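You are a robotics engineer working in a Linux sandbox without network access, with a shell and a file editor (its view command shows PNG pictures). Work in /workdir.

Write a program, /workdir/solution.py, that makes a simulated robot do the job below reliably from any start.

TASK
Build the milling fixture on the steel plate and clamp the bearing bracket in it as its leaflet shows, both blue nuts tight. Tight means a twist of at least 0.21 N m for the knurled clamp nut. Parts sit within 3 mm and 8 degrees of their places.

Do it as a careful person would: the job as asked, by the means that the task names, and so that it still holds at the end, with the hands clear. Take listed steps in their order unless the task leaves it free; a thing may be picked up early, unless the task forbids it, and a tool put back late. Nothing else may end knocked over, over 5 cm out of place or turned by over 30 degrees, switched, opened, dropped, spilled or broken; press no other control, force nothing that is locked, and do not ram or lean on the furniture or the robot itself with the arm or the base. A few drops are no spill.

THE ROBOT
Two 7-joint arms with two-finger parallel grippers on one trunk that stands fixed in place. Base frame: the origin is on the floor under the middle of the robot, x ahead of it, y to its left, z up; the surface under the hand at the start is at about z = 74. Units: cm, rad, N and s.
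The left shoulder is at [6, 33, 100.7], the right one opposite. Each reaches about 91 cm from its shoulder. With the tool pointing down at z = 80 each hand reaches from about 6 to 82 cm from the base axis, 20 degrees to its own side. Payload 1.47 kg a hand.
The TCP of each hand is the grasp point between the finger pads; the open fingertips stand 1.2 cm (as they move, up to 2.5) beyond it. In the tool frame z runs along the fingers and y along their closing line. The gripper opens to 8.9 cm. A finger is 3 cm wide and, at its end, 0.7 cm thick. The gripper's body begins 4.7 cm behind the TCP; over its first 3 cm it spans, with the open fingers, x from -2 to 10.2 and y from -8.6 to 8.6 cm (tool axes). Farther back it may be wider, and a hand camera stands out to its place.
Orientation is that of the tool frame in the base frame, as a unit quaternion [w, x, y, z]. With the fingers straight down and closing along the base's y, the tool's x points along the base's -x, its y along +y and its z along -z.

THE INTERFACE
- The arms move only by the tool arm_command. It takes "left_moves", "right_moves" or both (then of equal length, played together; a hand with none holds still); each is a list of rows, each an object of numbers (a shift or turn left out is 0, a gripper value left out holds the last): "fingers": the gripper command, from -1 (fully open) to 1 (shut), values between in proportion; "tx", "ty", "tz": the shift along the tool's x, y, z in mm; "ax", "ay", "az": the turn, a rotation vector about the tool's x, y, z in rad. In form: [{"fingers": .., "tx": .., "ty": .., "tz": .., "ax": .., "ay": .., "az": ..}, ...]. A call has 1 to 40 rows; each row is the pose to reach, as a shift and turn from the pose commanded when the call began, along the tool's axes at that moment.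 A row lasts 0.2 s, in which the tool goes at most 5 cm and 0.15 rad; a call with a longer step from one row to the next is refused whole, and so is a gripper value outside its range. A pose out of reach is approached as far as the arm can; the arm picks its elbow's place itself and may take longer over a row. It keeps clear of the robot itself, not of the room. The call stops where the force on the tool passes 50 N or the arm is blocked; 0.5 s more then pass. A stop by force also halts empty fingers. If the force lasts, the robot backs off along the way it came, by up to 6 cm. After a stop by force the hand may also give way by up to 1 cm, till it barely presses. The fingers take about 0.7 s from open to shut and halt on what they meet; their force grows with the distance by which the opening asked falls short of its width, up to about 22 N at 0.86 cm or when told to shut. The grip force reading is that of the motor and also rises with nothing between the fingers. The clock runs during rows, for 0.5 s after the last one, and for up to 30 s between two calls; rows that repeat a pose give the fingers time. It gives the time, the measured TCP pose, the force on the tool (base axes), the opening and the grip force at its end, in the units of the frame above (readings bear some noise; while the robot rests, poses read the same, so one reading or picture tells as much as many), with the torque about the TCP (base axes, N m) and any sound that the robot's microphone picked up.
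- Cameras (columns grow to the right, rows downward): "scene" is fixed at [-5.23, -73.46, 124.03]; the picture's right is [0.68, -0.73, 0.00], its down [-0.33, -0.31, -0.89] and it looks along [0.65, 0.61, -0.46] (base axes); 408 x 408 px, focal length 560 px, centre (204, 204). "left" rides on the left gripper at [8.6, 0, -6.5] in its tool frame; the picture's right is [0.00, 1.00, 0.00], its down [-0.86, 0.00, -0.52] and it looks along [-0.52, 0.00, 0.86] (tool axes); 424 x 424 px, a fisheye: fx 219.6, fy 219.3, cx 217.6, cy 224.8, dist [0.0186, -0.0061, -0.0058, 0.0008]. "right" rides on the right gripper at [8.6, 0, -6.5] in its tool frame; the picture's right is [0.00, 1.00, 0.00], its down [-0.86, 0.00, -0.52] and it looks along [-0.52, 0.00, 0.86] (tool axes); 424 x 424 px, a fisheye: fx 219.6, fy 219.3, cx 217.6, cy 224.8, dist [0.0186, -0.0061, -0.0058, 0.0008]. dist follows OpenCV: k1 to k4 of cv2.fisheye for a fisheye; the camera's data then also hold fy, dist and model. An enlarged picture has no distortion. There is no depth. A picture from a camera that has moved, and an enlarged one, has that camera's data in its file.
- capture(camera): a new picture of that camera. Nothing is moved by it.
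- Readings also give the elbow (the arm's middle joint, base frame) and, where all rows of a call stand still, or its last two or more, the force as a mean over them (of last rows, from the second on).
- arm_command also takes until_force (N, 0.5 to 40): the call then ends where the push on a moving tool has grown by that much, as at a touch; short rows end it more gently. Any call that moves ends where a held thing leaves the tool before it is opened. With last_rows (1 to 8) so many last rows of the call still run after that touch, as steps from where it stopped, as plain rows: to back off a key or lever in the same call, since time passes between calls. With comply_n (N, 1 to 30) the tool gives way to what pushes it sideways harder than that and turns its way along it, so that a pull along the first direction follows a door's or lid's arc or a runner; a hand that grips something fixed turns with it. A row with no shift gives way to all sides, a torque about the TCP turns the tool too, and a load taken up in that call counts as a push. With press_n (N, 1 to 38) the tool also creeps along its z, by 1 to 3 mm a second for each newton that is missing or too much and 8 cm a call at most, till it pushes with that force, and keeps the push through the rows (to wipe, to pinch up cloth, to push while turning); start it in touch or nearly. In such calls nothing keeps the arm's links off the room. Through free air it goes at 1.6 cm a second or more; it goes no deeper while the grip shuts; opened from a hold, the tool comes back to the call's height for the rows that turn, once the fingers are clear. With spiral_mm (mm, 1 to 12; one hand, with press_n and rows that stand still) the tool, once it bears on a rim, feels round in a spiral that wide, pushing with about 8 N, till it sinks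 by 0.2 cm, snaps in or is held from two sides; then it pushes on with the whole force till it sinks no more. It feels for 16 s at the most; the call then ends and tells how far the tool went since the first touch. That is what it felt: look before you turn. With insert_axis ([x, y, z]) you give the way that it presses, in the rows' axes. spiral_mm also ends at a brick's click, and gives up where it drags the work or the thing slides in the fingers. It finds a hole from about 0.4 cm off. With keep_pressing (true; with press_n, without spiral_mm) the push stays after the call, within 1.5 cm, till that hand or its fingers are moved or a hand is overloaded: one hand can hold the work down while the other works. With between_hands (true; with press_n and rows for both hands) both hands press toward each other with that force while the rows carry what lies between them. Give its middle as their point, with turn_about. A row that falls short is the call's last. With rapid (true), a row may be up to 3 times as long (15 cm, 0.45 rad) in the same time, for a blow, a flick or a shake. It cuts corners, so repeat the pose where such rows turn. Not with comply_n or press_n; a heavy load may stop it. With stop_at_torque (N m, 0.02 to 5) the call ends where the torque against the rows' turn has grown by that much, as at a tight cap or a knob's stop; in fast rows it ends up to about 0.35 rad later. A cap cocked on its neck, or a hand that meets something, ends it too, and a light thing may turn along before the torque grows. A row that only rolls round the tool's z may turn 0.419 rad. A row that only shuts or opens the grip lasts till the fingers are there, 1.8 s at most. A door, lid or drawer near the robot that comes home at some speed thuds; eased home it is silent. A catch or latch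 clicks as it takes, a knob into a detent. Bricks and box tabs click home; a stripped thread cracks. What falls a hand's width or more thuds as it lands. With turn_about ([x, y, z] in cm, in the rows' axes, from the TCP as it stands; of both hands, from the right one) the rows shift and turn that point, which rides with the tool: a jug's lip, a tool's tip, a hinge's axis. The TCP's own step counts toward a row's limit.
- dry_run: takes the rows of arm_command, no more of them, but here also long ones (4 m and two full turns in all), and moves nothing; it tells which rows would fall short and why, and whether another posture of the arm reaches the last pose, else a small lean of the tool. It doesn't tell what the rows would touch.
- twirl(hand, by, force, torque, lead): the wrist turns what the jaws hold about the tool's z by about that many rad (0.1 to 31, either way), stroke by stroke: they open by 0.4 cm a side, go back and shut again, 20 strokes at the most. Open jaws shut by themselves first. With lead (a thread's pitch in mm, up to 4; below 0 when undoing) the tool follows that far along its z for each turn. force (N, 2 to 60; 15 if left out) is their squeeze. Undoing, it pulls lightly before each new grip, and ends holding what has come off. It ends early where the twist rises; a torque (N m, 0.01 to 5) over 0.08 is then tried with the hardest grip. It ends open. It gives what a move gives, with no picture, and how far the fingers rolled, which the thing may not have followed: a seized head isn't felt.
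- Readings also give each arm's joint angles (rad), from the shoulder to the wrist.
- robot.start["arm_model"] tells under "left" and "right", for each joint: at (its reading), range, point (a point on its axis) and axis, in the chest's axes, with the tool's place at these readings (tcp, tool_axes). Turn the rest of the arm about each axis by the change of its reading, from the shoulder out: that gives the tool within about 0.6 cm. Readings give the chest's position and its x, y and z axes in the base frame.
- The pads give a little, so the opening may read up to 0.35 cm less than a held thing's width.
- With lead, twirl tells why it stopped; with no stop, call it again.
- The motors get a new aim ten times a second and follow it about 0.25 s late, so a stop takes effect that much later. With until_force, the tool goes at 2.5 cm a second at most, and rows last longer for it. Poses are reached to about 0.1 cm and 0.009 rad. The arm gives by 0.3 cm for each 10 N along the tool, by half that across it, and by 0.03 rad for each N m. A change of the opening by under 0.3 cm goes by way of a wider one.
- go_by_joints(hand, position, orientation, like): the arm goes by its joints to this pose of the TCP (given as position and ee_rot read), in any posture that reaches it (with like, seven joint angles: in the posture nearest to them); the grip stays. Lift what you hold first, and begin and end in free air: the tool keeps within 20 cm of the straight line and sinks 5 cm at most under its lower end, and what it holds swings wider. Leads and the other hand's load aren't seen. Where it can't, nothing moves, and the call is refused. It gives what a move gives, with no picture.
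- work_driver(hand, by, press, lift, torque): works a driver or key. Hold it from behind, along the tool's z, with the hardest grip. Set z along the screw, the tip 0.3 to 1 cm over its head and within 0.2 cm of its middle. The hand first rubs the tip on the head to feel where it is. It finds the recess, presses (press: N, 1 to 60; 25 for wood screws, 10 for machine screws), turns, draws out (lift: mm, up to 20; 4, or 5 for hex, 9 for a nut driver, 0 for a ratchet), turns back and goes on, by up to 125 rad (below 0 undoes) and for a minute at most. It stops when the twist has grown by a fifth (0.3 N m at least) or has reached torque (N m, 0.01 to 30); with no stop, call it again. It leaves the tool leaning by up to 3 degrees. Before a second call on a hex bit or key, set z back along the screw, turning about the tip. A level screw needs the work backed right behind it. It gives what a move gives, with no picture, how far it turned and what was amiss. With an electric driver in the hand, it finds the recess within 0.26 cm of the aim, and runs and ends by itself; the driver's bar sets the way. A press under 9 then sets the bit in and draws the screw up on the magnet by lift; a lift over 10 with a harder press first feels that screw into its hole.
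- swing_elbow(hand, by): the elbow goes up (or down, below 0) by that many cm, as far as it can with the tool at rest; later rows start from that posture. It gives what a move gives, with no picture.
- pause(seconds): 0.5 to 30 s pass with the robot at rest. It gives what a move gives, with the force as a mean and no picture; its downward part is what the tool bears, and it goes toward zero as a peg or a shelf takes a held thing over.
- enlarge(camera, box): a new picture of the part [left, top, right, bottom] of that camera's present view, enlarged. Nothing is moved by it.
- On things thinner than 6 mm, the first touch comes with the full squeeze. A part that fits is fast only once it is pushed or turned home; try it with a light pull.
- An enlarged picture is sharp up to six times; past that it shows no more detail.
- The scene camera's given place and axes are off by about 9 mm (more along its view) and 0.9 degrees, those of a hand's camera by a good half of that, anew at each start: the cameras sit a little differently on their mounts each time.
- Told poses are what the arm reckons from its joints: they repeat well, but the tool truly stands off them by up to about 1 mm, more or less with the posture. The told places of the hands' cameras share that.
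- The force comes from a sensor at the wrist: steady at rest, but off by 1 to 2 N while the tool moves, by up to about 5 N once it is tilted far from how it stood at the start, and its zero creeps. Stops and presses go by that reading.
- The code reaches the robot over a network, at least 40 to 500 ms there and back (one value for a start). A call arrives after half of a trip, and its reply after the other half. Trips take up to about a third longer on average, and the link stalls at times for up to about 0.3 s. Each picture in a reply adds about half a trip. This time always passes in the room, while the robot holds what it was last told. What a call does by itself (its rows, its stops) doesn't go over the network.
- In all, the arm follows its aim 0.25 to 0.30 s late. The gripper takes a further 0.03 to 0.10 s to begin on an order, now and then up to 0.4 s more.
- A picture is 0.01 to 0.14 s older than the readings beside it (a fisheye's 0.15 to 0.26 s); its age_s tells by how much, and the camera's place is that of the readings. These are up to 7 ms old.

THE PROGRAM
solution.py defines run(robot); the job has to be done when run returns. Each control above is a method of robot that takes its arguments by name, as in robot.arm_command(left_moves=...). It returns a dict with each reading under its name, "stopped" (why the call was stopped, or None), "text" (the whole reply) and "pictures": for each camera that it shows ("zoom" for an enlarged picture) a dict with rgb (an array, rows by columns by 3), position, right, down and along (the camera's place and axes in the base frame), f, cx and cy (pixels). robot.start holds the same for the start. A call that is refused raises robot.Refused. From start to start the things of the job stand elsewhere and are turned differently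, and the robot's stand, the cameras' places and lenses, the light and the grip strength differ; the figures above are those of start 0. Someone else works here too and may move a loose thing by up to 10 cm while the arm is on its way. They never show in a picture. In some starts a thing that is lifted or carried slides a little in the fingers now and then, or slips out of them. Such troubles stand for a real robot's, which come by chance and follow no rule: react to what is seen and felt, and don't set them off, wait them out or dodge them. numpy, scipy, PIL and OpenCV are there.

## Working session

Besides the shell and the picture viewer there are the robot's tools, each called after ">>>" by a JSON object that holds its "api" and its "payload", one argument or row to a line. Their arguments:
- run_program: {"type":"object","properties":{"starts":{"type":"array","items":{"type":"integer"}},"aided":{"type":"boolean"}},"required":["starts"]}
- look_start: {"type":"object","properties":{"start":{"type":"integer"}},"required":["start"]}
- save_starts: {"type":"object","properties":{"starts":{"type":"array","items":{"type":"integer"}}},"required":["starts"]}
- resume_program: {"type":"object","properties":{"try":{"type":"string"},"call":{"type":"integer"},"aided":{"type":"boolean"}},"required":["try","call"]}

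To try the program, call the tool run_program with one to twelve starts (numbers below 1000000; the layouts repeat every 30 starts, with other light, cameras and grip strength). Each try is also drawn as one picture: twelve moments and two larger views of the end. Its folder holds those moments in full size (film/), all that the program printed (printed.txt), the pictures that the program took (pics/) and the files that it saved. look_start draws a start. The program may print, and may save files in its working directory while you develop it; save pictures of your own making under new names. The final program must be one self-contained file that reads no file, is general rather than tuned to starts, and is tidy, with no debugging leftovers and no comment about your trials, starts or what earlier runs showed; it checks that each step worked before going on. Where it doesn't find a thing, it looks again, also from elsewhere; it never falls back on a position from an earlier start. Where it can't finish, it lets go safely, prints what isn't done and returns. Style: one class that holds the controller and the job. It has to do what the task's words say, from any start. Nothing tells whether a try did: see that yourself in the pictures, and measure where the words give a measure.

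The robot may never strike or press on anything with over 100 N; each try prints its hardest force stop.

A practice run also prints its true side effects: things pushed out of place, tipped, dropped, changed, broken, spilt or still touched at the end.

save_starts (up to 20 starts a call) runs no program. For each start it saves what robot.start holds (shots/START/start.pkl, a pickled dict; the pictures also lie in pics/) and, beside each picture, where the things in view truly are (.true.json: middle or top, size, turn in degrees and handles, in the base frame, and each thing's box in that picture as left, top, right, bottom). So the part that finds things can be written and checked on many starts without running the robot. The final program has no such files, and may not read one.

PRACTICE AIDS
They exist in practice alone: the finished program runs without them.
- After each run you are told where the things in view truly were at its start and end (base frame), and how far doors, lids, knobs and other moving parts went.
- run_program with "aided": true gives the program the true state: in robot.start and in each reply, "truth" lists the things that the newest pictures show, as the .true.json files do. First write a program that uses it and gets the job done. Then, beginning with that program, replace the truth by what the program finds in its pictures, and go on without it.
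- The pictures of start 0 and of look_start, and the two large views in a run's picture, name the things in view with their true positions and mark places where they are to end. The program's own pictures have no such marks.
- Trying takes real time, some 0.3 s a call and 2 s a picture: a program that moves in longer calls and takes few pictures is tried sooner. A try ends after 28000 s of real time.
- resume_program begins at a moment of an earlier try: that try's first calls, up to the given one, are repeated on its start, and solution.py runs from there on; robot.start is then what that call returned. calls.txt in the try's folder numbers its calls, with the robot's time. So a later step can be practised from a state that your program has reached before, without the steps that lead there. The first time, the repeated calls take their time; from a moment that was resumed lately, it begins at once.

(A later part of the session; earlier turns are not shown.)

>>> {"api": "run_program", "payload": {
  "starts": [150,152,156,160,163,165,171,174,175,177,178,179],
  "aided": true
}}

```text
start 150: the program ran to its end; ended at 1488 s after 812 calls; force stops 0; side effects: none; picture: runs/016_start150/film.png
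truly, at the start (base frame, cm): rest pad middle [51.7, 5.2, 76.1], turned -72.0 degrees; rest pad middle [44.3, 10.4, 76.1], turned -47.0 degrees; rest pad middle [60.3, 26.5, 75.3], turned 18.0 degrees; locating pin middle [75.6, 11.8, 74.7], turned -90.0 degrees; locating pin middle [49.3, 0.7, 76.9], turned -32.0 degrees; heel post middle [72.2, 27.4, 76.2], turned -82.0 degrees; heel post middle [39.1, 2.5, 76.2], turned -123.0 degrees; bearing bracket middle [42.7, -39.3, 76.5], turned -170.0 degrees; clamping strap middle [40.7, -26.1, 75.1], turned -81.0 degrees; thick washer middle [55.0, -26.0, 75.9], turned -90.0 degrees; clamping strap middle [60.6, -37.9, 75.4], turned -170.0 degrees; thick washer middle [55.0, -31.5, 75.9], turned -90.0 degrees; knurled clamp nut middle [49.3, -23.3, 75.7], turned 111.0 degrees; knurled clamp nut middle [43.8, -10.9, 75.7], turned 163.0 degrees; fixture plate middle [62.0, -8.0, 78.3], turned -90.0 degrees; fixture kit board middle [57.0, -8.0, 75.2], turned -90.0 degrees
truly, at the end (base frame, cm): rest pad middle [60.3, -4.0, 76.9], turned -26.0 degrees; rest pad middle [63.7, -4.0, 76.9], turned -56.0 degrees; rest pad middle [62.0, -11.9, 76.9], turned -22.0 degrees; locating pin middle [60.2, -6.7, 77.7], turned -81.0 degrees; locating pin middle [63.8, -9.1, 77.7], turned -37.0 degrees; heel post middle [61.9, -18.5, 77.7], turned -157.0 degrees; heel post middle [62.0, 2.6, 77.7], turned -139.0 degrees; bearing bracket middle [62.0, -7.9, 79.9], turned -90.0 degrees; clamping strap middle [61.9, -15.6, 79.8], turned -90.0 degrees; thick washer middle [61.9, -15.4, 80.7], turned -84.0 degrees; clamping strap middle [62.1, -0.2, 79.8], turned 91.0 degrees; thick washer middle [62.0, -0.6, 80.7], turned -60.0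 degrees; knurled clamp nut middle [62.0, -15.3, 81.9], turned 123.0 degrees; knurled clamp nut middle [62.0, -0.5, 81.9], turned 178.0 degrees; fixed jaw middle [66.0, 49.2, 75.1], turned 92.0 degrees; sliding jaw middle [66.0, 42.8, 75.1], turned 92.0 degrees
Twist measured on the nuts (N m): 0.36, 0.34.
placed 14 cpu 248 events 3

start 152: the program ran to its end; ended at 1396 s after 747 calls; force stops 0; side effects: none; picture: runs/016_start152/film.png
truly, at the start (base frame, cm): rest pad middle [44.1, 31.6, 75.3], turned -160.0 degrees; rest pad middle [70.8, 27.9, 76.1], turned 88.0 degrees; rest pad middle [67.4, 12.5, 76.1], turned 11.0 degrees; locating pin middle [70.7, 14.4, 76.9], turned 14.0 degrees; locating pin middle [48.7, 30.6, 76.9], turned -157.0 degrees; heel post middle [51.3, 36.3, 76.2], turned 2.0 degrees; heel post middle [69.8, 18.5, 77.0], turned 143.0 degrees; bearing bracket middle [48.8, 3.7, 76.5], turned 77.0 degrees; clamping strap middle [41.1, -33.8, 75.1], turned 77.0 degrees; thick washer middle [55.0, -21.0, 75.9], turned -90.0 degrees; clamping strap middle [51.4, -34.9, 75.4], turned 108.0 degrees; thick washer middle [55.0, -26.5, 75.9], turned -90.0 degrees; knurled clamp nut middle [61.0, -36.7, 75.7], turned -152.0 degrees; knurled clamp nut middle [45.1, -10.0, 75.7], turned 147.0 degrees; fixture plate middle [62.0, -3.0, 78.3], turned -90.0 degrees; fixture kit board middle [57.0, -3.0, 75.2], turned -90.0 degrees
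truly, at the end (base frame, cm): rest pad middle [63.9, 1.2, 76.9], turned 170.0 degrees; rest pad middle [60.5, 1.3, 76.9], turned 108.0 degrees; rest pad middle [62.2, -6.7, 76.9], turned 26.0 degrees; locating pin middle [60.4, -1.5, 77.7], turned -3.0 degrees; locating pin middle [64.0, -3.9, 77.7], turned -177.0 degrees; heel post middle [62.2, -13.3, 77.8], turned 152.0 degrees; heel post middle [62.3, 7.9, 77.7], turned 97.0 degrees; bearing bracket middle [62.2, -2.7, 79.9], turned 89.0 degrees; clamping strap middle [62.2, -10.4, 79.8], turned -90.0 degrees; thick washer middle [62.2, 4.6, 80.7], turned -55.0 degrees; clamping strap middle [62.2, 5.1, 79.8], turned 89.0 degrees; thick washer middle [62.1, -10.1, 80.7], turned -71.0 degrees; knurled clamp nut middle [62.2, -10.1, 81.9], turned -105.0 degrees; knurled clamp nut middle [62.2, 4.7, 81.9], turned 160.0 degrees; fixed jaw middle [66.0, 54.2, 75.1], turned 92.0 degrees; sliding jaw middle [66.0, 47.8, 75.1], turned 92.0 degrees
Twist measured on the nuts (N m): 0.49, 0.38.
placed 14 cpu 221 events 1

start 156: the program ran to its end; ended at 1340 s after 743 calls; force stops 0; side effects: none; picture: runs/016_start156/film.png
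truly, at the start (base frame, cm): rest pad middle [49.6, 23.4, 74.9], turned -103.0 degrees; rest pad middle [74.4, 45.7, 75.3], turned 108.0 degrees; rest pad middle [55.7, 32.4, 76.1], turned -113.0 degrees; locating pin middle [62.9, 18.1, 76.9], turned 20.0 degrees; locating pin middle [68.7, 45.8, 76.1], turned 80.0 degrees; heel post middle [79.8, 28.5, 75.8], turned -90.0 degrees; heel post middle [68.5, 41.7, 76.2], turned 3.0 degrees; bearing bracket middle [54.7, 10.6, 76.5], turned 4.0 degrees; clamping strap middle [69.0, -24.5, 75.4], turned 39.0 degrees; thick washer middle [65.0, -11.0, 75.9], turned -90.0 degrees; clamping strap middle [77.3, -21.7, 75.4], turned -53.0 degrees; thick washer middle [65.0, -16.5, 75.9], turned -90.0 degrees; knurled clamp nut middle [51.1, -23.2, 75.0], turned 143.0 degrees; knurled clamp nut middle [61.7, -24.7, 75.7], turned 166.0 degrees; fixture kit board middle [67.0, 7.0, 75.2], turned -90.0 degrees; fixture plate middle [72.0, 7.0, 78.3], turned -90.0 degrees
truly, at the end (base frame, cm): rest pad middle [72.0, 3.0, 76.9], turned 41.0 degrees; rest pad middle [73.8, 10.9, 76.9], turned -134.0 degrees; locating pin middle [73.9, 5.8, 77.7], turned 14.0 degrees; locating pin middle [70.3, 8.2, 77.7], turned -26.0 degrees; heel post middle [72.0, -3.7, 77.8], turned -49.0 degrees; heel post middle [72.1, 17.6, 77.8], turned -72.0 degrees; bearing bracket middle [72.1, 6.9, 79.9], turned 90.0 degrees; clamping strap middle [72.2, 14.7, 79.8], turned 90.0 degrees; thick washer middle [72.1, 14.3, 80.7], turned -72.0 degrees; clamping strap middle [72.0, -0.9, 79.8], turned -90.0 degrees; thick washer middle [72.0, -0.4, 80.7], turned -73.0 degrees; knurled clamp nut middle [72.1, 14.4, 81.9], turned 159.0 degrees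; knurled clamp nut middle [72.0, -0.4, 81.9], turned 165.0 degrees; sliding jaw middle [76.0, 57.8, 75.1], turned 92.0 degrees; fixed jaw middle [76.0, 64.2, 75.1], turned 92.0 degrees
Twist measured on the nuts (N m): 0.39, 0.33.
placed 14 cpu 256 events 0

start 160: the program ran to its end; ended at 1320 s after 694 calls; force stops 0; side effects: none; picture: runs/016_start160/film.png
truly, at the start (base frame, cm): rest pad middle [81.6, -11.6, 76.1], turned 88.0 degrees; rest pad middle [53.7, -8.9, 76.1], turned 119.0 degrees; rest pad middle [52.5, 13.4, 76.1], turned -178.0 degrees; locating pin middle [70.8, 2.2, 75.6], turned -7.0 degrees; locating pin middle [58.7, 7.0, 76.9], turned -16.0 degrees; heel post middle [58.7, 17.7, 77.0], turned -174.0 degrees; heel post middle [57.2, -12.0, 77.0], turned -92.0 degrees; bearing bracket middle [57.6, -0.7, 76.5], turned 169.0 degrees; clamping strap middle [62.6, -43.1, 75.4], turned 86.0 degrees; thick washer middle [65.0, -31.0, 75.9], turned -90.0 degrees; clamping strap middle [79.7, -36.6, 75.4], turned 58.0 degrees; thick washer middle [65.0, -36.5, 75.9], turned -90.0 degrees; knurled clamp nut middle [56.4, -20.8, 75.7], turned -139.0 degrees; knurled clamp nut middle [74.3, -48.4, 75.3], turned 140.0 degrees; fixture plate middle [72.0, -13.0, 78.3], turned -90.0 degrees; fixture kit board middle [67.0, -13.0, 75.2], turned -90.0 degrees
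truly, at the end (base frame, cm): rest pad middle [72.0, -17.0, 76.9], turned 128.0 degrees; rest pad middle [73.7, -9.0, 76.9], turned 69.0 degrees; rest pad middle [70.3, -9.0, 76.9], turned 157.0 degrees; locating pin middle [70.2, -11.8, 77.7], turned 76.0 degrees; locating pin middle [73.8, -14.2, 77.7], turned -31.0 degrees; heel post middle [71.9, -23.6, 77.8], turned -153.0 degrees; heel post middle [72.0, -2.4, 77.7], turned -47.0 degrees; bearing bracket middle [72.0, -13.1, 79.9], turned 90.0 degrees; clamping strap middle [72.0, -5.3, 79.8], turned 90.0 degrees; thick washer middle [72.0, -5.7, 80.7], turned -65.0 degrees; clamping strap middle [71.9, -20.8, 79.8], turned -89.0 degrees; thick washer middle [71.9, -20.4, 80.7], turned -80.0 degrees; knurled clamp nut middle [72.0, -5.6, 81.9], turned -115.0 degrees; knurled clamp nut middle [71.9, -20.4, 81.9], turned -114.0 degrees; fixed jaw middle [76.0, 44.2, 75.1], turned 92.0 degrees; sliding jaw middle [76.0, 37.8, 75.1], turned 92.0 degrees
Twist measured on the nuts (N m): 0.33, 0.35.
placed 14 cpu 202 events 0

start 163: the program ran to its end; ended at 1178 s after 672 calls; force stops 0; side effects: none; picture: runs/016_start163/film.png
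truly, at the start (base frame, cm): rest pad middle [49.9, 32.2, 75.3], turned 51.0 degrees; rest pad middle [49.9, 4.1, 76.1], turned 94.0 degrees; rest pad middle [62.7, 33.4, 75.3], turned -18.0 degrees; locating pin middle [73.3, 20.5, 76.9], turned -105.0 degrees; locating pin middle [80.3, 21.3, 74.7], turned 90.0 degrees; heel post middle [73.1, 17.1, 77.0], turned 81.0 degrees; heel post middle [57.1, 31.9, 75.2], turned -9.0 degrees; bearing bracket middle [50.0, 17.2, 76.5], turned 102.0 degrees; clamping strap middle [65.4, -22.3, 75.4], turned 116.0 degrees; thick washer middle [60.0, -21.0, 75.9], turned -90.0 degrees; clamping strap middle [68.3, -34.1, 75.4], turned -64.0 degrees; thick washer middle [60.0, -26.5, 75.9], turned -90.0 degrees; knurled clamp nut middle [51.8, -9.4, 75.7], turned -76.0 degrees; knurled clamp nut middle [56.3, -4.2, 75.7], turned 77.0 degrees; fixture kit board middle [62.0, -3.0, 75.2], turned -90.0 degrees; fixture plate middle [67.0, -3.0, 78.3], turned -90.0 degrees
truly, at the end (base frame, cm): rest pad middle [65.3, 1.0, 76.9], turned 71.0 degrees; rest pad middle [67.1, -7.0, 76.9], turned 108.0 degrees; rest pad middle [68.7, 1.0, 76.9], turned -63.0 degrees; locating pin middle [68.9, -4.2, 77.7], turned -59.0 degrees; locating pin middle [65.3, -1.8, 77.8], turned -173.0 degrees; heel post middle [67.1, 7.7, 77.8], turned 20.0 degrees; heel post middle [67.0, -13.5, 77.8], turned 81.0 degrees; bearing bracket middle [67.1, -3.0, 79.9], turned 90.0 degrees; clamping strap middle [67.1, -10.7, 79.8], turned -90.0 degrees; thick washer middle [67.0, -10.4, 80.7], turned -83.0 degrees; clamping strap middle [67.1, 4.8, 79.8], turned 91.0 degrees; thick washer middle [67.1, 4.4, 80.7], turned -59.0 degrees; knurled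 clamp nut middle [67.1, 4.4, 81.9], turned -60.0 degrees; knurled clamp nut middle [67.0, -10.4, 81.9], turned 58.0 degrees; fixed jaw middle [71.0, 54.2, 75.1], turned 92.0 degrees; sliding jaw middle [71.0, 47.8, 75.1], turned 92.0 degrees
Twist measured on the nuts (N m): 0.36, 0.34.
placed 14 cpu 230 events 0

start 165: the program ran to its end; ended at 1257 s after 750 calls; force stops 0; side effects: none; picture: runs/016_start165/film.png
truly, at the start (base frame, cm): rest pad middle [48.8, 21.9, 76.1], turned 158.0 degrees; rest pad middle [60.5, 37.9, 75.3], turned 139.0 degrees; rest pad middle [39.6, 0.6, 74.9], turned -104.0 degrees; locating pin middle [69.3, 28.2, 76.9], turned -103.0 degrees; locating pin middle [75.0, 18.7, 74.7], turned 82.0 degrees; heel post middle [48.1, 38.1, 76.2], turned 30.0 degrees; heel post middle [66.3, 36.9, 76.2], turned -11.0 degrees; bearing bracket middle [43.9, 11.3, 76.5], turned -21.0 degrees; clamping strap middle [69.8, -31.3, 75.4], turned -5.0 degrees; thick washer middle [55.0, -16.0, 75.9], turned -90.0 degrees; clamping strap middle [41.9, -12.6, 75.4], turned -127.0 degrees; thick washer middle [55.0, -21.5, 75.9], turned -90.0 degrees; knurled clamp nut middle [44.1, -28.6, 75.7], turned -127.0 degrees; knurled clamp nut middle [51.2, -28.2, 75.7], turned -173.0 degrees; fixture plate middle [62.0, 2.0, 78.3], turned -90.0 degrees; fixture kit board middle [57.0, 2.0, 75.2], turned -90.0 degrees
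truly, at the end (base frame, cm): rest pad middle [60.4, 6.0, 76.9], turned 162.0 degrees; rest pad middle [63.8, 6.0, 76.9], turned 119.0 degrees; rest pad middle [62.0, -2.0, 76.9], turned -177.0 degrees; locating pin middle [63.9, 0.8, 77.7], turned -133.0 degrees; locating pin middle [60.3, 3.2, 77.7], turned 33.0 degrees; heel post middle [62.0, -8.6, 77.8], turned -44.0 degrees; heel post middle [62.1, 12.6, 77.8], turned -72.0 degrees; bearing bracket middle [62.1, 2.0, 79.9], turned -90.0 degrees; clamping strap middle [62.1, 9.8, 79.8], turned 90.0 degrees; thick washer middle [62.0, -5.4, 80.7], turned -78.0 degrees; clamping strap middle [62.0, -5.7, 79.8], turned -90.0 degrees; thick washer middle [62.1, 9.4, 80.7], turned -54.0 degrees; knurled clamp nut middle [62.0, -5.4, 81.9], turned -90.0 degrees; knurled clamp nut middle [62.1, 9.4, 81.9], turned -155.0 degrees; fixed jaw middle [66.0, 59.2, 75.1], turned 92.0 degrees; sliding jaw middle [66.0, 52.8, 75.1], turned 92.0 degrees
Twist measured on the nuts (N m): 0.35, 0.37.
placed 14 cpu 229 events 0

start 171: the program ran to its end; ended at 1671 s after 801 calls; force stops 0; side effects: none; picture: runs/016_start171/film.png
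truly, at the start (base frame, cm): rest pad middle [74.0, 22.6, 76.1], turned -28.0 degrees; rest pad middle [61.5, 28.5, 76.1], turned 78.0 degrees; rest pad middle [63.8, 44.9, 75.3], turned -36.0 degrees; locating pin middle [59.3, 24.0, 76.9], turned 28.0 degrees; locating pin middle [55.6, 18.5, 76.1], turned 53.0 degrees; heel post middle [85.4, 26.3, 77.0], turned -29.0 degrees; heel post middle [74.3, 45.1, 76.2], turned -125.0 degrees; bearing bracket middle [58.1, 3.3, 76.5], turned 38.0 degrees; clamping strap middle [74.1, -20.4, 75.4], turned -96.0 degrees; thick washer middle [70.0, -11.0, 75.9], turned -90.0 degrees; clamping strap middle [58.8, -8.9, 75.4], turned -102.0 degrees; thick washer middle [70.0, -16.5, 75.9], turned -90.0 degrees; knurled clamp nut middle [69.1, -21.9, 75.7], turned -150.0 degrees; knurled clamp nut middle [61.7, 16.3, 75.7], turned -71.0 degrees
truly, at the end (base frame, cm): rest pad middle [75.3, 10.9, 76.9], turned 72.0 degrees; rest pad middle [78.7, 10.9, 76.9], turned 53.0 degrees; rest pad middle [77.0, 2.9, 76.9], turned 172.0 degrees; locating pin middle [75.2, 8.1, 77.7], turned 72.0 degrees; locating pin middle [78.8, 5.7, 77.7], turned 47.0 degrees; heel post middle [77.0, -3.7, 77.8], turned -14.0 degrees; heel post middle [77.1, 17.5, 77.8], turned 169.0 degrees; bearing bracket middle [77.0, 6.9, 79.9], turned 89.0 degrees; clamping strap middle [77.0, -0.9, 79.8], turned -90.0 degrees; thick washer middle [77.1, 14.4, 80.7], turned -67.0 degrees; clamping strap middle [77.1, 14.7, 79.8], turned 90.0 degrees; thick washer middle [77.0, -0.5, 80.7], turned -79.0 degrees; knurled clamp nut middle [77.0, -0.5, 81.9], turned -127.0 degrees; knurled clamp nut middle [77.0, 14.3, 81.9], turned -57.0 degrees; sliding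 jaw middle [81.0, 57.8, 75.1], turned 92.0 degrees; fixed jaw middle [81.0, 64.2, 75.1], turned 92.0 degrees
Twist measured on the nuts (N m): 0.34, 0.32.
placed 14 cpu 229 events 0

start 174: the program ran to its end; ended at 1451 s after 812 calls; force stops 0; side effects: none; picture: runs/016_start174/film.png
truly, at the start (base frame, cm): rest pad middle [52.8, 10.0, 76.1], turned 155.0 degrees; rest pad middle [48.6, 8.6, 75.3], turned 127.0 degrees; rest pad middle [75.8, 36.5, 75.3], turned -31.0 degrees; locating pin middle [69.8, 38.3, 76.1], turned -98.0 degrees; locating pin middle [82.7, 12.2, 76.1], turned -111.0 degrees; heel post middle [51.5, 19.4, 76.2], turned -48.0 degrees; heel post middle [64.1, 38.3, 76.2], turned -95.0 degrees; bearing bracket middle [57.2, -1.2, 76.5], turned -36.0 degrees; clamping strap middle [81.2, -17.5, 75.4], turned 80.0 degrees; thick washer middle [65.0, -16.0, 75.9], turned -90.0 degrees; clamping strap middle [71.2, -31.2, 75.4], turned 87.0 degrees; thick washer middle [65.0, -21.5, 75.9], turned -90.0 degrees; knurled clamp nut middle [64.7, -25.5, 75.7], turned 107.0 degrees; knurled clamp nut middle [51.0, -15.1, 75.0], turned -155.0 degrees
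truly, at the end (base frame, cm): rest pad middle [70.3, 6.0, 76.9], turned -160.0 degrees; rest pad middle [73.8, 6.0, 76.9], turned 136.0 degrees; rest pad middle [72.0, -2.0, 76.9], turned -70.0 degrees; locating pin middle [73.8, 0.8, 77.7], turned -124.0 degrees; locating pin middle [70.2, 3.2, 77.7], turned 174.0 degrees; heel post middle [72.1, 12.6, 77.7], turned -93.0 degrees; heel post middle [72.0, -8.6, 77.8], turned -150.0 degrees; bearing bracket middle [72.0, 2.0, 79.9], turned -91.0 degrees; clamping strap middle [72.1, -5.7, 79.8], turned -90.0 degrees; thick washer middle [72.1, 9.4, 80.7], turned -68.0 degrees; clamping strap middle [72.1, 9.7, 79.8], turned 91.0 degrees; thick washer middle [71.9, -5.4, 80.7], turned -154.0 degrees; knurled clamp nut middle [72.0, -5.4, 81.9], turned 139.0 degrees; knurled clamp nut middle [72.0, 9.4, 81.9], turned -144.0 degrees; fixed jaw middle [76.0, 59.2, 75.1], turned 92.0 degrees; sliding jaw middle [76.0, 52.8, 75.1], turned 92.0 degrees
Twist measured on the nuts (N m): 0.37, 0.38.
placed 14 cpu 312 events 1

start 175: the program ran to its end; ended at 1290 s after 697 calls; force stops 0; side effects: none; picture: runs/016_start175/film.png
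truly, at the start (base frame, cm): rest pad middle [68.3, 13.3, 76.1], turned 93.0 degrees; rest pad middle [49.6, 7.4, 76.1], turned 66.0 degrees; rest pad middle [72.5, -6.5, 75.3], turned -147.0 degrees; locating pin middle [46.2, 28.9, 76.1], turned -154.0 degrees; locating pin middle [50.2, -16.6, 76.9], turned 52.0 degrees; heel post middle [71.6, -0.9, 77.0], turned 161.0 degrees; heel post middle [42.5, 7.4, 77.0], turned 176.0 degrees; bearing bracket middle [42.4, -7.7, 76.5], turned 1.0 degrees; clamping strap middle [68.9, -26.6, 75.4], turned -175.0 degrees; thick washer middle [55.0, -26.0, 75.9], turned -90.0 degrees; clamping strap middle [56.0, -39.0, 75.4], turned -73.0 degrees; thick washer middle [55.0, -31.5, 75.9], turned -90.0 degrees; knurled clamp nut middle [40.5, -35.5, 74.9], turned 166.0 degrees; knurled clamp nut middle [65.6, -43.0, 75.3], turned -72.0 degrees; fixture kit board middle [57.0, -8.0, 75.2], turned -90.0 degrees; fixture plate middle [62.0, -8.0, 78.3], turned -90.0 degrees
truly, at the end (base frame, cm): rest pad middle [60.3, -4.1, 76.9], turned 118.0 degrees; rest pad middle [63.7, -4.0, 76.9], turned 101.0 degrees; rest pad middle [62.0, -12.0, 76.9], turned -108.0 degrees; locating pin middle [60.2, -6.8, 77.7], turned -144.0 degrees; locating pin middle [63.8, -9.2, 77.7], turned 62.0 degrees; heel post middle [62.0, -18.6, 77.8], turned -164.0 degrees; heel post middle [62.0, 2.6, 77.7], turned -170.0 degrees; bearing bracket middle [62.0, -8.0, 79.9], turned -91.0 degrees; clamping strap middle [62.0, -15.8, 79.8], turned -89.0 degrees; thick washer middle [62.0, -15.5, 80.7], turned -83.0 degrees; clamping strap middle [62.0, -0.2, 79.8], turned 91.0 degrees; thick washer middle [62.0, -0.7, 80.7], turned -60.0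 degrees; knurled clamp nut middle [62.0, -0.6, 81.9], turned -143.0 degrees; knurled clamp nut middle [62.0, -15.4, 81.9], turned 113.0 degrees; fixed jaw middle [66.0, 49.2, 75.1], turned 92.0 degrees; sliding jaw middle [66.0, 42.8, 75.1], turned 92.0 degrees
Twist measured on the nuts (N m): 0.37, 0.34.
placed 14 cpu 243 events 4

start 177: the program ran to its end; ended at 1474 s after 841 calls; force stops 0; side effects: none; picture: runs/016_start177/film.png
truly, at the start (base frame, cm): rest pad middle [56.9, 17.1, 76.1], turned -112.0 degrees; rest pad middle [62.2, 22.7, 76.1], turned 64.0 degrees; rest pad middle [53.9, 30.0, 76.1], turned -68.0 degrees; locating pin middle [53.3, 34.3, 76.9], turned -4.0 degrees; locating pin middle [67.5, 45.1, 74.8], turned 18.0 degrees; heel post middle [74.4, 43.0, 76.2], turned -30.0 degrees; heel post middle [52.4, 37.8, 75.8], turned -90.0 degrees; bearing bracket middle [50.0, 14.9, 76.5], turned -92.0 degrees; clamping strap middle [50.1, 3.7, 75.4], turned 12.0 degrees; thick washer middle [60.0, -11.0, 75.9], turned -90.0 degrees; clamping strap middle [45.4, -13.1, 75.1], turned 127.0 degrees; thick washer middle [60.0, -16.5, 75.9], turned -90.0 degrees; knurled clamp nut middle [79.4, 2.2, 75.4], turned -88.0 degrees; knurled clamp nut middle [53.2, -3.8, 75.7], turned -111.0 degrees; fixture kit board middle [62.0, 7.0, 75.2], turned -90.0 degrees; fixture plate middle [67.0, 7.0, 78.3], turned -90.0 degrees
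truly, at the end (base frame, cm): rest pad middle [68.7, 11.1, 76.9], turned -117.0 degrees; rest pad middle [67.0, 3.1, 76.9], turned 99.0 degrees; rest pad middle [65.2, 11.1, 76.9], turned -63.0 degrees; locating pin middle [68.8, 5.9, 77.7], turned -34.0 degrees; locating pin middle [65.2, 8.3, 77.7], turned -66.0 degrees; heel post middle [66.9, 17.7, 77.8], turned -101.0 degrees; heel post middle [66.9, -3.5, 77.7], turned 91.0 degrees; bearing bracket middle [67.0, 7.2, 79.9], turned -90.0 degrees; clamping strap middle [67.0, -0.7, 79.8], turned -90.0 degrees; thick washer middle [67.0, 14.5, 80.7], turned -65.0 degrees; clamping strap middle [66.9, 14.8, 79.8], turned 91.0 degrees; thick washer middle [66.9, -0.2, 80.7], turned -61.0 degrees; knurled clamp nut middle [66.9, -0.3, 81.9], turned -109.0 degrees; knurled clamp nut middle [67.0, 14.5, 81.9], turned -68.0 degrees; sliding jaw middle [71.0, 57.8, 75.1], turned 92.0 degrees; fixed jaw middle [71.0, 64.2, 75.1], turned 92.0 degrees
Twist measured on the nuts (N m): 0.34, 0.34.
placed 14 cpu 239 events 0

start 178: the program ran to its end; ended at 1287 s after 685 calls; force stops 0; side effects: none; picture: runs/016_start178/film.png
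truly, at the start (base frame, cm): rest pad middle [57.7, 26.8, 75.3], turned 140.0 degrees; rest pad middle [48.5, 10.4, 76.1], turned -150.0 degrees; rest pad middle [48.9, 0.3, 76.1], turned 86.0 degrees; locating pin middle [70.9, 31.1, 76.1], turned 162.0 degrees; locating pin middle [80.6, 18.9, 74.7], turned -93.0 degrees; heel post middle [52.4, 10.8, 77.0], turned -22.0 degrees; heel post middle [50.4, 5.0, 77.0], turned -69.0 degrees; bearing bracket middle [53.5, -8.0, 76.5], turned -86.0 degrees; clamping strap middle [72.3, -26.0, 75.4], turned 36.0 degrees; thick washer middle [60.0, -26.0, 75.9], turned -90.0 degrees; clamping strap middle [49.3, -19.9, 75.4], turned -90.0 degrees; thick washer middle [60.0, -31.5, 75.9], turned -90.0 degrees; knurled clamp nut middle [45.8, -7.6, 75.0], turned 8.0 degrees; knurled clamp nut middle [72.5, -40.7, 75.7], turned -7.0 degrees; fixture kit board middle [62.0, -8.0, 75.2], turned -90.0 degrees; fixture plate middle [67.0, -8.0, 78.3], turned -90.0 degrees
truly, at the end (base frame, cm): rest pad middle [67.1, -12.0, 76.9], turned 105.0 degrees; rest pad middle [68.8, -3.9, 76.9], turned 150.0 degrees; rest pad middle [65.5, -3.9, 76.9], turned 66.0 degrees; locating pin middle [68.9, -9.1, 77.7], turned 127.0 degrees; locating pin middle [65.4, -6.7, 77.7], turned -57.0 degrees; heel post middle [67.2, 2.7, 77.8], turned 8.0 degrees; heel post middle [67.1, -18.5, 77.7], turned -50.0 degrees; bearing bracket middle [67.2, -7.9, 79.9], turned -90.0 degrees; clamping strap middle [67.2, -0.1, 79.8], turned 90.0 degrees; thick washer middle [67.1, -15.3, 80.7], turned -75.0 degrees; clamping strap middle [67.2, -15.7, 79.8], turned -90.0 degrees; thick washer middle [67.1, -0.5, 80.7], turned -50.0 degrees;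 knurled clamp nut middle [67.1, -15.3, 81.9], turned 13.0 degrees; knurled clamp nut middle [67.1, -0.5, 81.9], turned 53.0 degrees; fixed jaw middle [71.0, 49.2, 75.1], turned 92.0 degrees; sliding jaw middle [71.0, 42.8, 75.1], turned 92.0 degrees
Twist measured on the nuts (N m): 0.40, 0.31.
placed 14 cpu 219 events 1

start 179: the program ran to its end; ended at 1441 s after 852 calls; force stops 0; side effects: none; picture: runs/016_start179/film.png
truly, at the start (base frame, cm): rest pad middle [41.5, 7.3, 75.3], turned 57.0 degrees; rest pad middle [48.5, -22.1, 76.1], turned -92.0 degrees; rest pad middle [42.4, -20.6, 76.1], turned 15.0 degrees; locating pin middle [44.6, -1.2, 76.9], turned 5.0 degrees; locating pin middle [69.5, 14.1, 75.5], turned -90.0 degrees; heel post middle [64.4, 2.6, 77.0], turned 145.0 degrees; heel post middle [75.3, 10.5, 75.0], turned -91.0 degrees; bearing bracket middle [48.5, -13.0, 76.5], turned -86.0 degrees; clamping strap middle [64.8, -32.0, 75.4], turned 0.0 degrees; thick washer middle [55.0, -31.0, 75.9], turned -90.0 degrees; clamping strap middle [61.8, -38.9, 75.4], turned 101.0 degrees; thick washer middle [55.0, -36.5, 75.9], turned -90.0 degrees; knurled clamp nut middle [44.8, -27.1, 75.7], turned 167.0 degrees; knurled clamp nut middle [48.3, -42.9, 75.7], turned -5.0 degrees; fixture kit board middle [57.0, -13.0, 75.2], turned -90.0 degrees; fixture plate middle [62.0, -13.0, 78.3], turned -90.0 degrees
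truly, at the end (base frame, cm): rest pad middle [63.7, -9.0, 76.9], turned -8.0 degrees; rest pad middle [62.0, -17.0, 76.9], turned 32.0 degrees; rest pad middle [60.3, -9.0, 76.9], turned 25.0 degrees; locating pin middle [63.8, -14.2, 77.7], turned -14.0 degrees; locating pin middle [60.2, -11.8, 77.7], turned -14.0 degrees; heel post middle [62.1, -2.3, 77.8], turned 80.0 degrees; heel post middle [62.0, -23.6, 77.8], turned -73.0 degrees; bearing bracket middle [62.0, -13.0, 79.9], turned -91.0 degrees; clamping strap middle [62.1, -5.1, 79.8], turned 90.0 degrees; thick washer middle [62.1, -5.6, 80.7], turned -65.0 degrees; clamping strap middle [62.0, -20.7, 79.8], turned -89.0 degrees; thick washer middle [61.9, -20.3, 80.7], turned -75.0 degrees; knurled clamp nut middle [62.0, -20.4, 81.9], turned 153.0 degrees; knurled clamp nut middle [62.0, -5.6, 81.9], turned 20.0 degrees; fixed jaw middle [66.0, 44.2, 75.1], turned 92.0 degrees; sliding jaw middle [66.0, 37.8, 75.1], turned 92.0 degrees
Twist measured on the nuts (N m): 0.32, 0.42.
placed 14 cpu 274 events 1
```

```bash
cd /workdir; for d in runs/016_*; do echo "== $d"; grep '!!' $d/log.txt | cut -c1-200 | sed 's/tool \[.*RAISED/RAISED/'; grep -c feel_in $d/log.txt; grep "final_stroke" $d/log.txt | sed 's/.*=> //; s/cpu.*//' | tr '\n' ' '; echo; grep ODD $d/log.txt | sed 's/.*ODD//' | cut -c1-120 | sort | uniq -c | sort -rn | head -5; done
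```

```text
== runs/016_start150
[ 707 c357] !! pick strap[ 60.46 -37.85  75.4 ] T0 right cost 1.0 w2.4 RAISED the fingers missed the clamping strap
[ 844 c420] !! carry [61.87 -0.64 81.11] T0 1.9 0.0 RAISED the arm cannot bring the thick washer there
[ 844 c420] !! carry [46.87 -0.03 75.09] T0 1.5 RAISED the arm cannot bring the thick washer there
3
0.03   0.18   0.33   0.02   0.25   0.34   0.36   
      1  {'the right tool went since the first touch': [-0.03, 0.04, -0.23]}
      1  {'the left tool went since the first touch': [0.01, 0.2, -1.21]}
      1  {'the left tool went since the first touch': [-0.05, 0.01, -1.06]}
== runs/016_start152
[ 534 c272] !! carry [62.03  7.55 77.75] T0 2.0 0.0 RAISED the heel post slipped out of the fingers
2
0.05   0.03   0.42   0.38   0.49   
      1  {'the left tool went since the first touch': [-0.15, 0.32, -1.28]}
      1  {'the left tool went since the first touch': [-0.06, 0.04, -1.08]}
== runs/016_start156
1
0.47   0.33   0.39   
      1  {'the left tool went since the first touch': [-0.04, 0.0, -0.04]}
== runs/016_start160
1
0.37   0.04   0.35   0.33   
      1  {'the right tool went since the first touch': [-0.03, -0.01, -0.13]}
== runs/016_start163
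0
0.04   0.48   0.34   0.36   
== runs/016_start165
0
0.03   0.03   0.04   0.44   0.37   0.35   
== runs/016_start171
1
0.04   0.33   0.07   0.32   0.34   
      1  {'the left tool went since the first touch': [-0.1, -0.01, -1.05]}
== runs/016_start174
[ 412 c221] !! advance pad [4.  0.  0.1] T0 RAISED no rest pad was found that a hand can take
0
0.34   0.03   0.38   0.37   
== runs/016_start175
[ 812 c448] !! carry [ 61.84 -15.34  81.81] T0 1.8 1.55 RAISED the clamp nut slipped out of the fingers
[ 951 c513] !! reach_for nut[61.89 -0.54 82.59] T0 left cost 0.6 w2.9 RAISED the arm cannot take the clamp nut that way
[ 951 c515] !! reach_for nut[61.89 -0.54 82.59] T0 left cost 0.8 w2.9 RAISED the arm cannot take the clamp nut that way
[ 963 c517] !! reach_for nut[61.89 -0.54 82.59] T0 right cost 0.8 w2.9 RAISED the hand was stopped on its way
3
0.34   0.34   0.37   
      1  {'the right tool went since the first touch': [0.07, 0.05, -0.24]}
      1  {'the left tool went since the first touch': [-0.1, 0.03, -1.1]}
      1  {'the left tool went since the first touch': [-0.02, 0.07, -0.17]}
      1  {'left hand out of reach, approached as far as the arm can': 'row 12 (row 12: the arm is stretched; short by 0.1 cm and
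== runs/016_start177
1
0.04   0.03   0.34   0.04   0.15   0.34   0.34   
      1  {'the left tool went since the first touch': [-0.12, 0.07, -0.05]}
== runs/016_start178
[ 542 c273] !! reach_for pin[56.14  1.89 75.55] T90 left cost 3.9 w1.0 RAISED the arm cannot take the locating pin that way
1
0.04   0.37   0.06   0.31   0.4   
      1  {'the right tool went since the first touch': [-0.09, -0.04, -1.11]}
== runs/016_start179
[ 312 c172] !! carry [63.81 -8.9  76.9 ] T0 2.0 0.0 RAISED the rest pad slipped out of the fingers
0
0.04   0.04   0.32   0.04   0.05   0.42   0.32   
```

View /workdir/runs/016_start171/film.png

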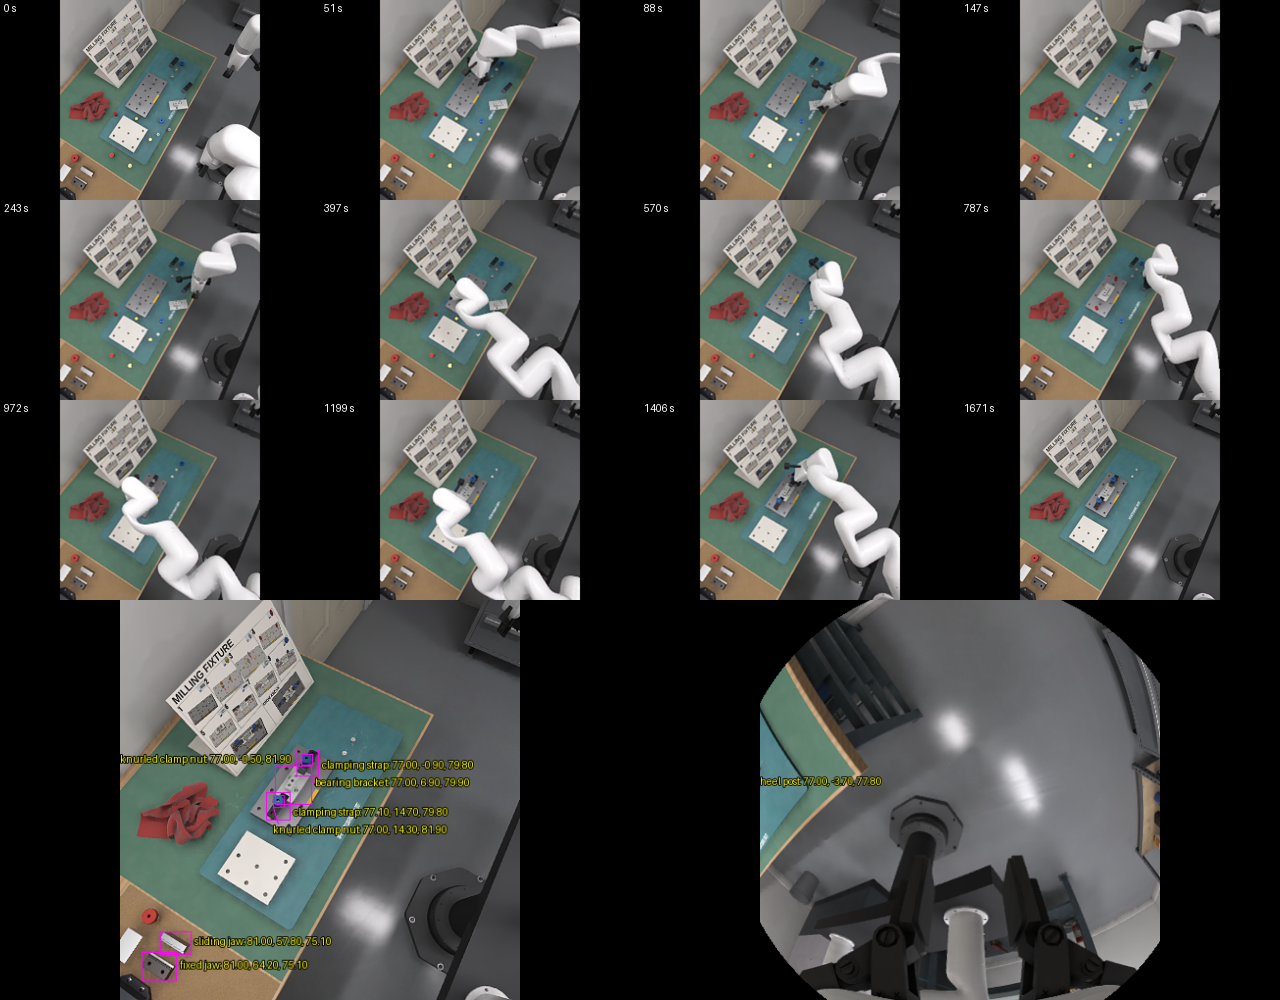

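```bash
cd /workdir; awk '/c49[0-9]\]|c5[0-2][0-9]\]/' runs/016_start175/log.txt | grep -v shows# | cut -c1-420; awk '$1>=495 && $1<=524' runs/016_start175/joints.txt | cut -c1-150
```

```text
[ 902 c490]      arm_command {'until_force': 6} -> [49.11 -1.95 77.74] F [-0.9  0.3 -0.6] M [ 0.   -0.06 -0.07] w 3.95 g 0.0 | None
[ 905 c490] reach_for nut[49.14 -0.45 76.28] T89 left cost 2.8 w2.9 tool [48.94 -1.66 77.72 -1.57 -0.69  0.  ] rest - => [49.14 -1.92 81.62] T141  cpu0.3
[ 906 c492]      arm_command {'until_force': 12} -> [49.19 -1.97 81.64] F [-0.8  0.6 -0.8] M [-0.03 -0.05 -0.07] w 2.81 g 22.7 | None
[ 908 c492] pick nut[49.14 -0.45 76.28] T89 left cost 2.8 w2.9 tool [48.94 -1.66 77.72 -1.57 -0.69  0.  ] rest - =>  grip [-0.23  0.    2.08] axis [ 0.77  0.   -0.64] w 2.81 F [-0.8  0.6 -0.8] cpu0.4
[ 914 c494] carry [ 61.84 -15.34  81.81] T0 1.8 1.55 => [ 61.84 -15.34  81.81] T0 course [ 60.41 -15.48  85.14   0.09   0.87  -0.  ] cpu0.2
[ 914 c495] check_hold => 0.14 grip [-0.08 -0.03  2.13] axis [ 0.77  0.   -0.64] w 2.81 cpu0.4
[ 914 c496] plate_as_seen => [62.11 -7.96 76.81] T0 shift [ 0.24 -0.02  0.02] rot [ 0.02 -0.    0.04] cpu0.3
[ 914 c496] aim [ 62.09 -15.36  81.83] T0 => [ 60.5  -15.53  83.25] T130 course [ 60.5  -15.53  83.25   0.08   0.88   0.  ] cpu0.0
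[ 916 c498]      arm_command {'until_force': 4} -> [ 60.5  -15.5   84.35] F [-0.2  0.3 -0.5] M [-0.07 -0.15  0.04] w 2.81 g 22.7 | stopped in row 4 (left hand): the force on the tool changed by as much
[ 921 c501] carry [ 61.84 -15.34  81.81] T0 1.8 1.55 => [ 61.84 -15.34  81.81] T0 course [ 60.26 -15.52  85.04   0.09   0.88  -0.  ] cpu0.2
[ 921 c502] check_hold => 0.02 grip [-0.08 -0.01  2.15] axis [ 0.77  0.   -0.64] w 2.81 cpu0.4
[ 921 c503] plate_as_seen => [62.12 -7.99 76.81] T0 shift [ 0.25 -0.05  0.01] rot [0.03 0.01 0.06] cpu0.3
[ 921 c503] aim [ 62.1  -15.39  81.82] T0 => [ 60.5  -15.53  83.26] T130 course [ 60.5  -15.53  83.26   0.08   0.88   0.  ] cpu0.0
[ 923 c505]      arm_command {'until_force': 4} -> [ 60.48 -15.52  84.38] F [-1.   0.3 -0.6] M [-0.05 -0.12  0.04] w 2.77 g 22.7 | stopped in row 4 (left hand): the force on the tool changed by as much
[ 924 c506]      arm_command {'press_n': 9, 'spiral_mm': 4, 'insert_axis': [-0.7683217162035472, -0.0014532239783955382, 0.6400622067815785]} -> [ 60.48 -15.44  84.19] F [-9.6  7.1 11.9] M [ 0.02 -0.33  0.16] w 2.77 g 22.7 | None
[ 924 c506]    ODD {'the left tool went since the first touch': [-0.02, 0.07, -0.17]}
[ 942 c506] feel_in =>   cpu0.1
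[ 942 c507]      arm_command {'press_n': 4, 'insert_axis': [-0.7919196326268798, 0.008243679895447963, 0.6105696825112502], 'stop_at_torque': 0.2} -> [ 61.66 -13.89  84.15] F [-1.8 -0.3  2.2] M [-0.13  0.08  0.  ] w 2.77 g 22.8 | None
[ 942 c507]    ODD {'left hand out of reach, approached as far as the arm can': 'row 12 (row 12: the arm is stretched; short by 0.1 cm and 0.07 rad)'}
[ 945 c508]      arm_command {'until_force': 7} -> [ 61.68 -13.89  84.16] F [-3.5  1.2 -1.5] M [-0.01 -0.04  0.01] w 2.77 g 22.7 | stopped in row 11 (left hand): the force on the tool changed by as muc
[ 948 c508] start_thread nut[ 62.13 -15.37  82.82] T2 => True  cpu0.0
[ 951 c511] shows_in_place nut[ 61.84 -15.34  82.59] T0 => True  cpu0.1
[ 951 c511] insert [7.4  0.   5.02] T0 =>   cpu2.1
[ 951 c511] advance nut [7.4  0.   5.02] T0 => True  cpu4.6
[ 951 c511] saved state 511
[ 951 c512]    dry: left hand would fall short: row 4, 5, 6, 7, 8, 9 (row 4: the arm is stretched; short by 2.5 cm and 0.367 rad; another posture of the arm reaches the last pose) J [ 0.38  1.33  0.37  0.42 -2.68 -0.87  1.97]
[ 951 c513]    dry: left hand would fall short: row 4, 5, 6, 7, 8 (row 4: the arm is stretched; short by 2.5 cm and 0.367 rad; another posture of the arm reaches the last pose) J [ 0.38  1.33  0.37  0.42 -2.68 -0.87  1.97]
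[ 951 c513] !! reach_for nut[61.89 -0.54 82.59] T0 left cost 0.6 w2.9 tool [61.89 -0.54 84.52  0.26 -0.    0.  ] rest - RAISED the arm cannot take the clamp nut that way
[ 951 c514]    dry: left hand would fall short: row 3, 4, 5, 6, 7, 8 (row 3: the arm is stretched; short by 1.1 cm and 0.122 rad; another posture of the arm reaches the last pose) J [ 0.38  1.33  0.37  0.42 -2.68 -0.87  1.97]
[ 951 c515]    dry: left hand would fall short: row 3, 4, 5, 6, 7 (row 3: the arm is stretched; short by 1.1 cm and 0.122 rad; another posture of the arm reaches the last pose) J [ 0.38  1.33  0.37  0.42 -2.68 -0.87  1.97]
[ 951 c515] !! reach_for nut[61.89 -0.54 82.59] T0 left cost 0.8 w2.9 tool [61.89 -0.54 84.52 -0.26 -0.    0.  ] rest - RAISED the arm cannot take the clamp nut that way
[ 963 c517] !! reach_for nut[61.89 -0.54 82.59] T0 right cost 0.8 w2.9 tool [61.89 -0.54 84.52  1.31 -0.    0.  ] rest - RAISED the hand was stopped on its way
[ 963 c518]      go_by_joints {'hand': 'left', 'position': [45.0, 56.0, 100.0], 'orientation': [0.0, 0.9650925008813304, 0.2619092681495244, 0.0], 'like': [-0.53, 0.1, 0, 1.9, 0, 1.3, 0]} -> [ 45.01  56.03 100.  ] F [-0.3  0.2 -0.6] M [-0.03 -0.04  0.03] w 3.99 g 0.0 | None
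[ 970 c518] unwind =>   cpu0.0
[ 977 c524]      arm_command {'until_force': 6} -> [61.87 -0.54 84.59] F [ 0.6 -0.2  0.4] M [0.03 0.08 0.  ] w 3.99 g 0.1 | None
[ 979 c524] reach_for nut[61.91 -0.56 82.62] T0 right cost 0.8 w2.9 tool [61.89 -0.54 84.52  1.31 -0.    0.  ] rest - => [61.91 -0.55 87.2 ] T180  cpu0.2
[ 979 c525] stroke_limits nut[61.91 -0.56 82.62] T0 => [ 2.85 -1.73] nut [61.91 -0.56 82.62] cpu0.1
[ 979 c526]      arm_command {'rapid': True} -> [61.94 -0.6  84.5 ] F [ 0.7 -0.2  0.2] M [0.02 0.12 0.  ] w 3.99 g 0.1 | None
[ 983 c528]      arm_command {'stop_at_torque': 0.25, 'rapid': True} -> [61.95 -0.65 84.48] F [ 2.  -2.   0.4] M [ 0.02  0.07 -0.01] w 2.77 g 23.6 | None
[ 988 c528]     load [ 2.   -2.    0.4  -0.01] w 2.77 h -1.74
[ 989 c529]     load [ 0.6  -0.2   0.4  -0.01] w 3.99 h -1.73
497 left insert [ 60.49 -15.53  84.59] [ 1.02  0.8  -0.22  1.47 -1.07  0.63  1.81] [ 19.91  12.59 117.31]
498 left insert [ 60.5  -15.5   84.35] [ 1.02  0.81 -0.22  1.47 -1.08  0.62  1.82] [ 19.9   12.5  117.19]
499 left insert [ 60.48 -15.5   85.04] [ 1.02  0.79 -0.22  1.47 -1.07  0.63  1.81] [ 19.79  12.7  117.61]
501 left carry [ 60.27 -15.55  85.04] [ 1.02  0.79 -0.22  1.48 -1.07  0.63  1.81] [ 19.7   12.7  117.69]
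504 left insert [ 60.54 -15.52  84.67] [ 1.02  0.8  -0.22  1.47 -1.07  0.63  1.81] [ 19.9   12.6  117.38]
505 left insert [ 60.48 -15.52  84.38] [ 1.02  0.81 -0.22  1.47 -1.07  0.62  1.82] [ 19.89  12.5  117.3 ]
506 left feel_in [ 60.48 -15.44  84.19] [ 1.04  0.8  -0.27  1.5  -1.16  0.56  1.87] [ 19.5   12.4  117.41]
507 left start_thread [ 61.66 -13.89  84.15] [ 0.32  1.33  0.51  0.56 -2.78 -0.78  1.94] [ 33.21  21.29 103.21]
508 left start_thread [ 61.68 -13.89  84.16] [ 0.35  1.35  0.46  0.49 -2.75 -0.81  1.94] [ 33.1  20.8 102.4]
509 left insert [ 61.84 -13.91  84.23] [ 0.35  1.37  0.46  0.46 -2.75 -0.82  1.94] [ 33.01  20.6  102.  ]
510 left insert [ 61.94 -13.85  87.28] [ 0.38  1.33  0.37  0.42 -2.68 -0.87  1.97] [ 32.79  20.3  102.89]
517 left reach_for [44.21 55.88 99.92] [ 0.17  0.72 -1.26  1.43 -2.46 -1.48  2.6 ] [ 27.    34.51 121.69]
518 left unwind [ 45.01  56.03 100.  ] [-0.43 -0.07 -0.1   2.03 -0.01  1.19  0.  ] [  8.51  34.69 130.29]
520 right reach_for [61.93 -0.54 87.25] [ 0.22  0.74  0.45  1.31 -0.32  1.15 -0.61] [ 28.29 -25.7  119.  ]
521 right reach_for [61.91 -0.53 87.22] [ 0.22  0.74  0.45  1.31 -0.32  1.15 -0.61] [ 28.29 -25.7  119.  ]
523 right reach_for [61.92 -0.52 87.24] [ 0.23  0.74  0.45  1.31 -0.33  1.16 -0.6 ] [ 28.18 -25.5  119.  ]
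524 right reach_for [61.87 -0.54 84.59] [ 0.23  0.77  0.43  1.35 -0.34  1.1  -0.59] [ 28.68 -25.4  118.39]
```

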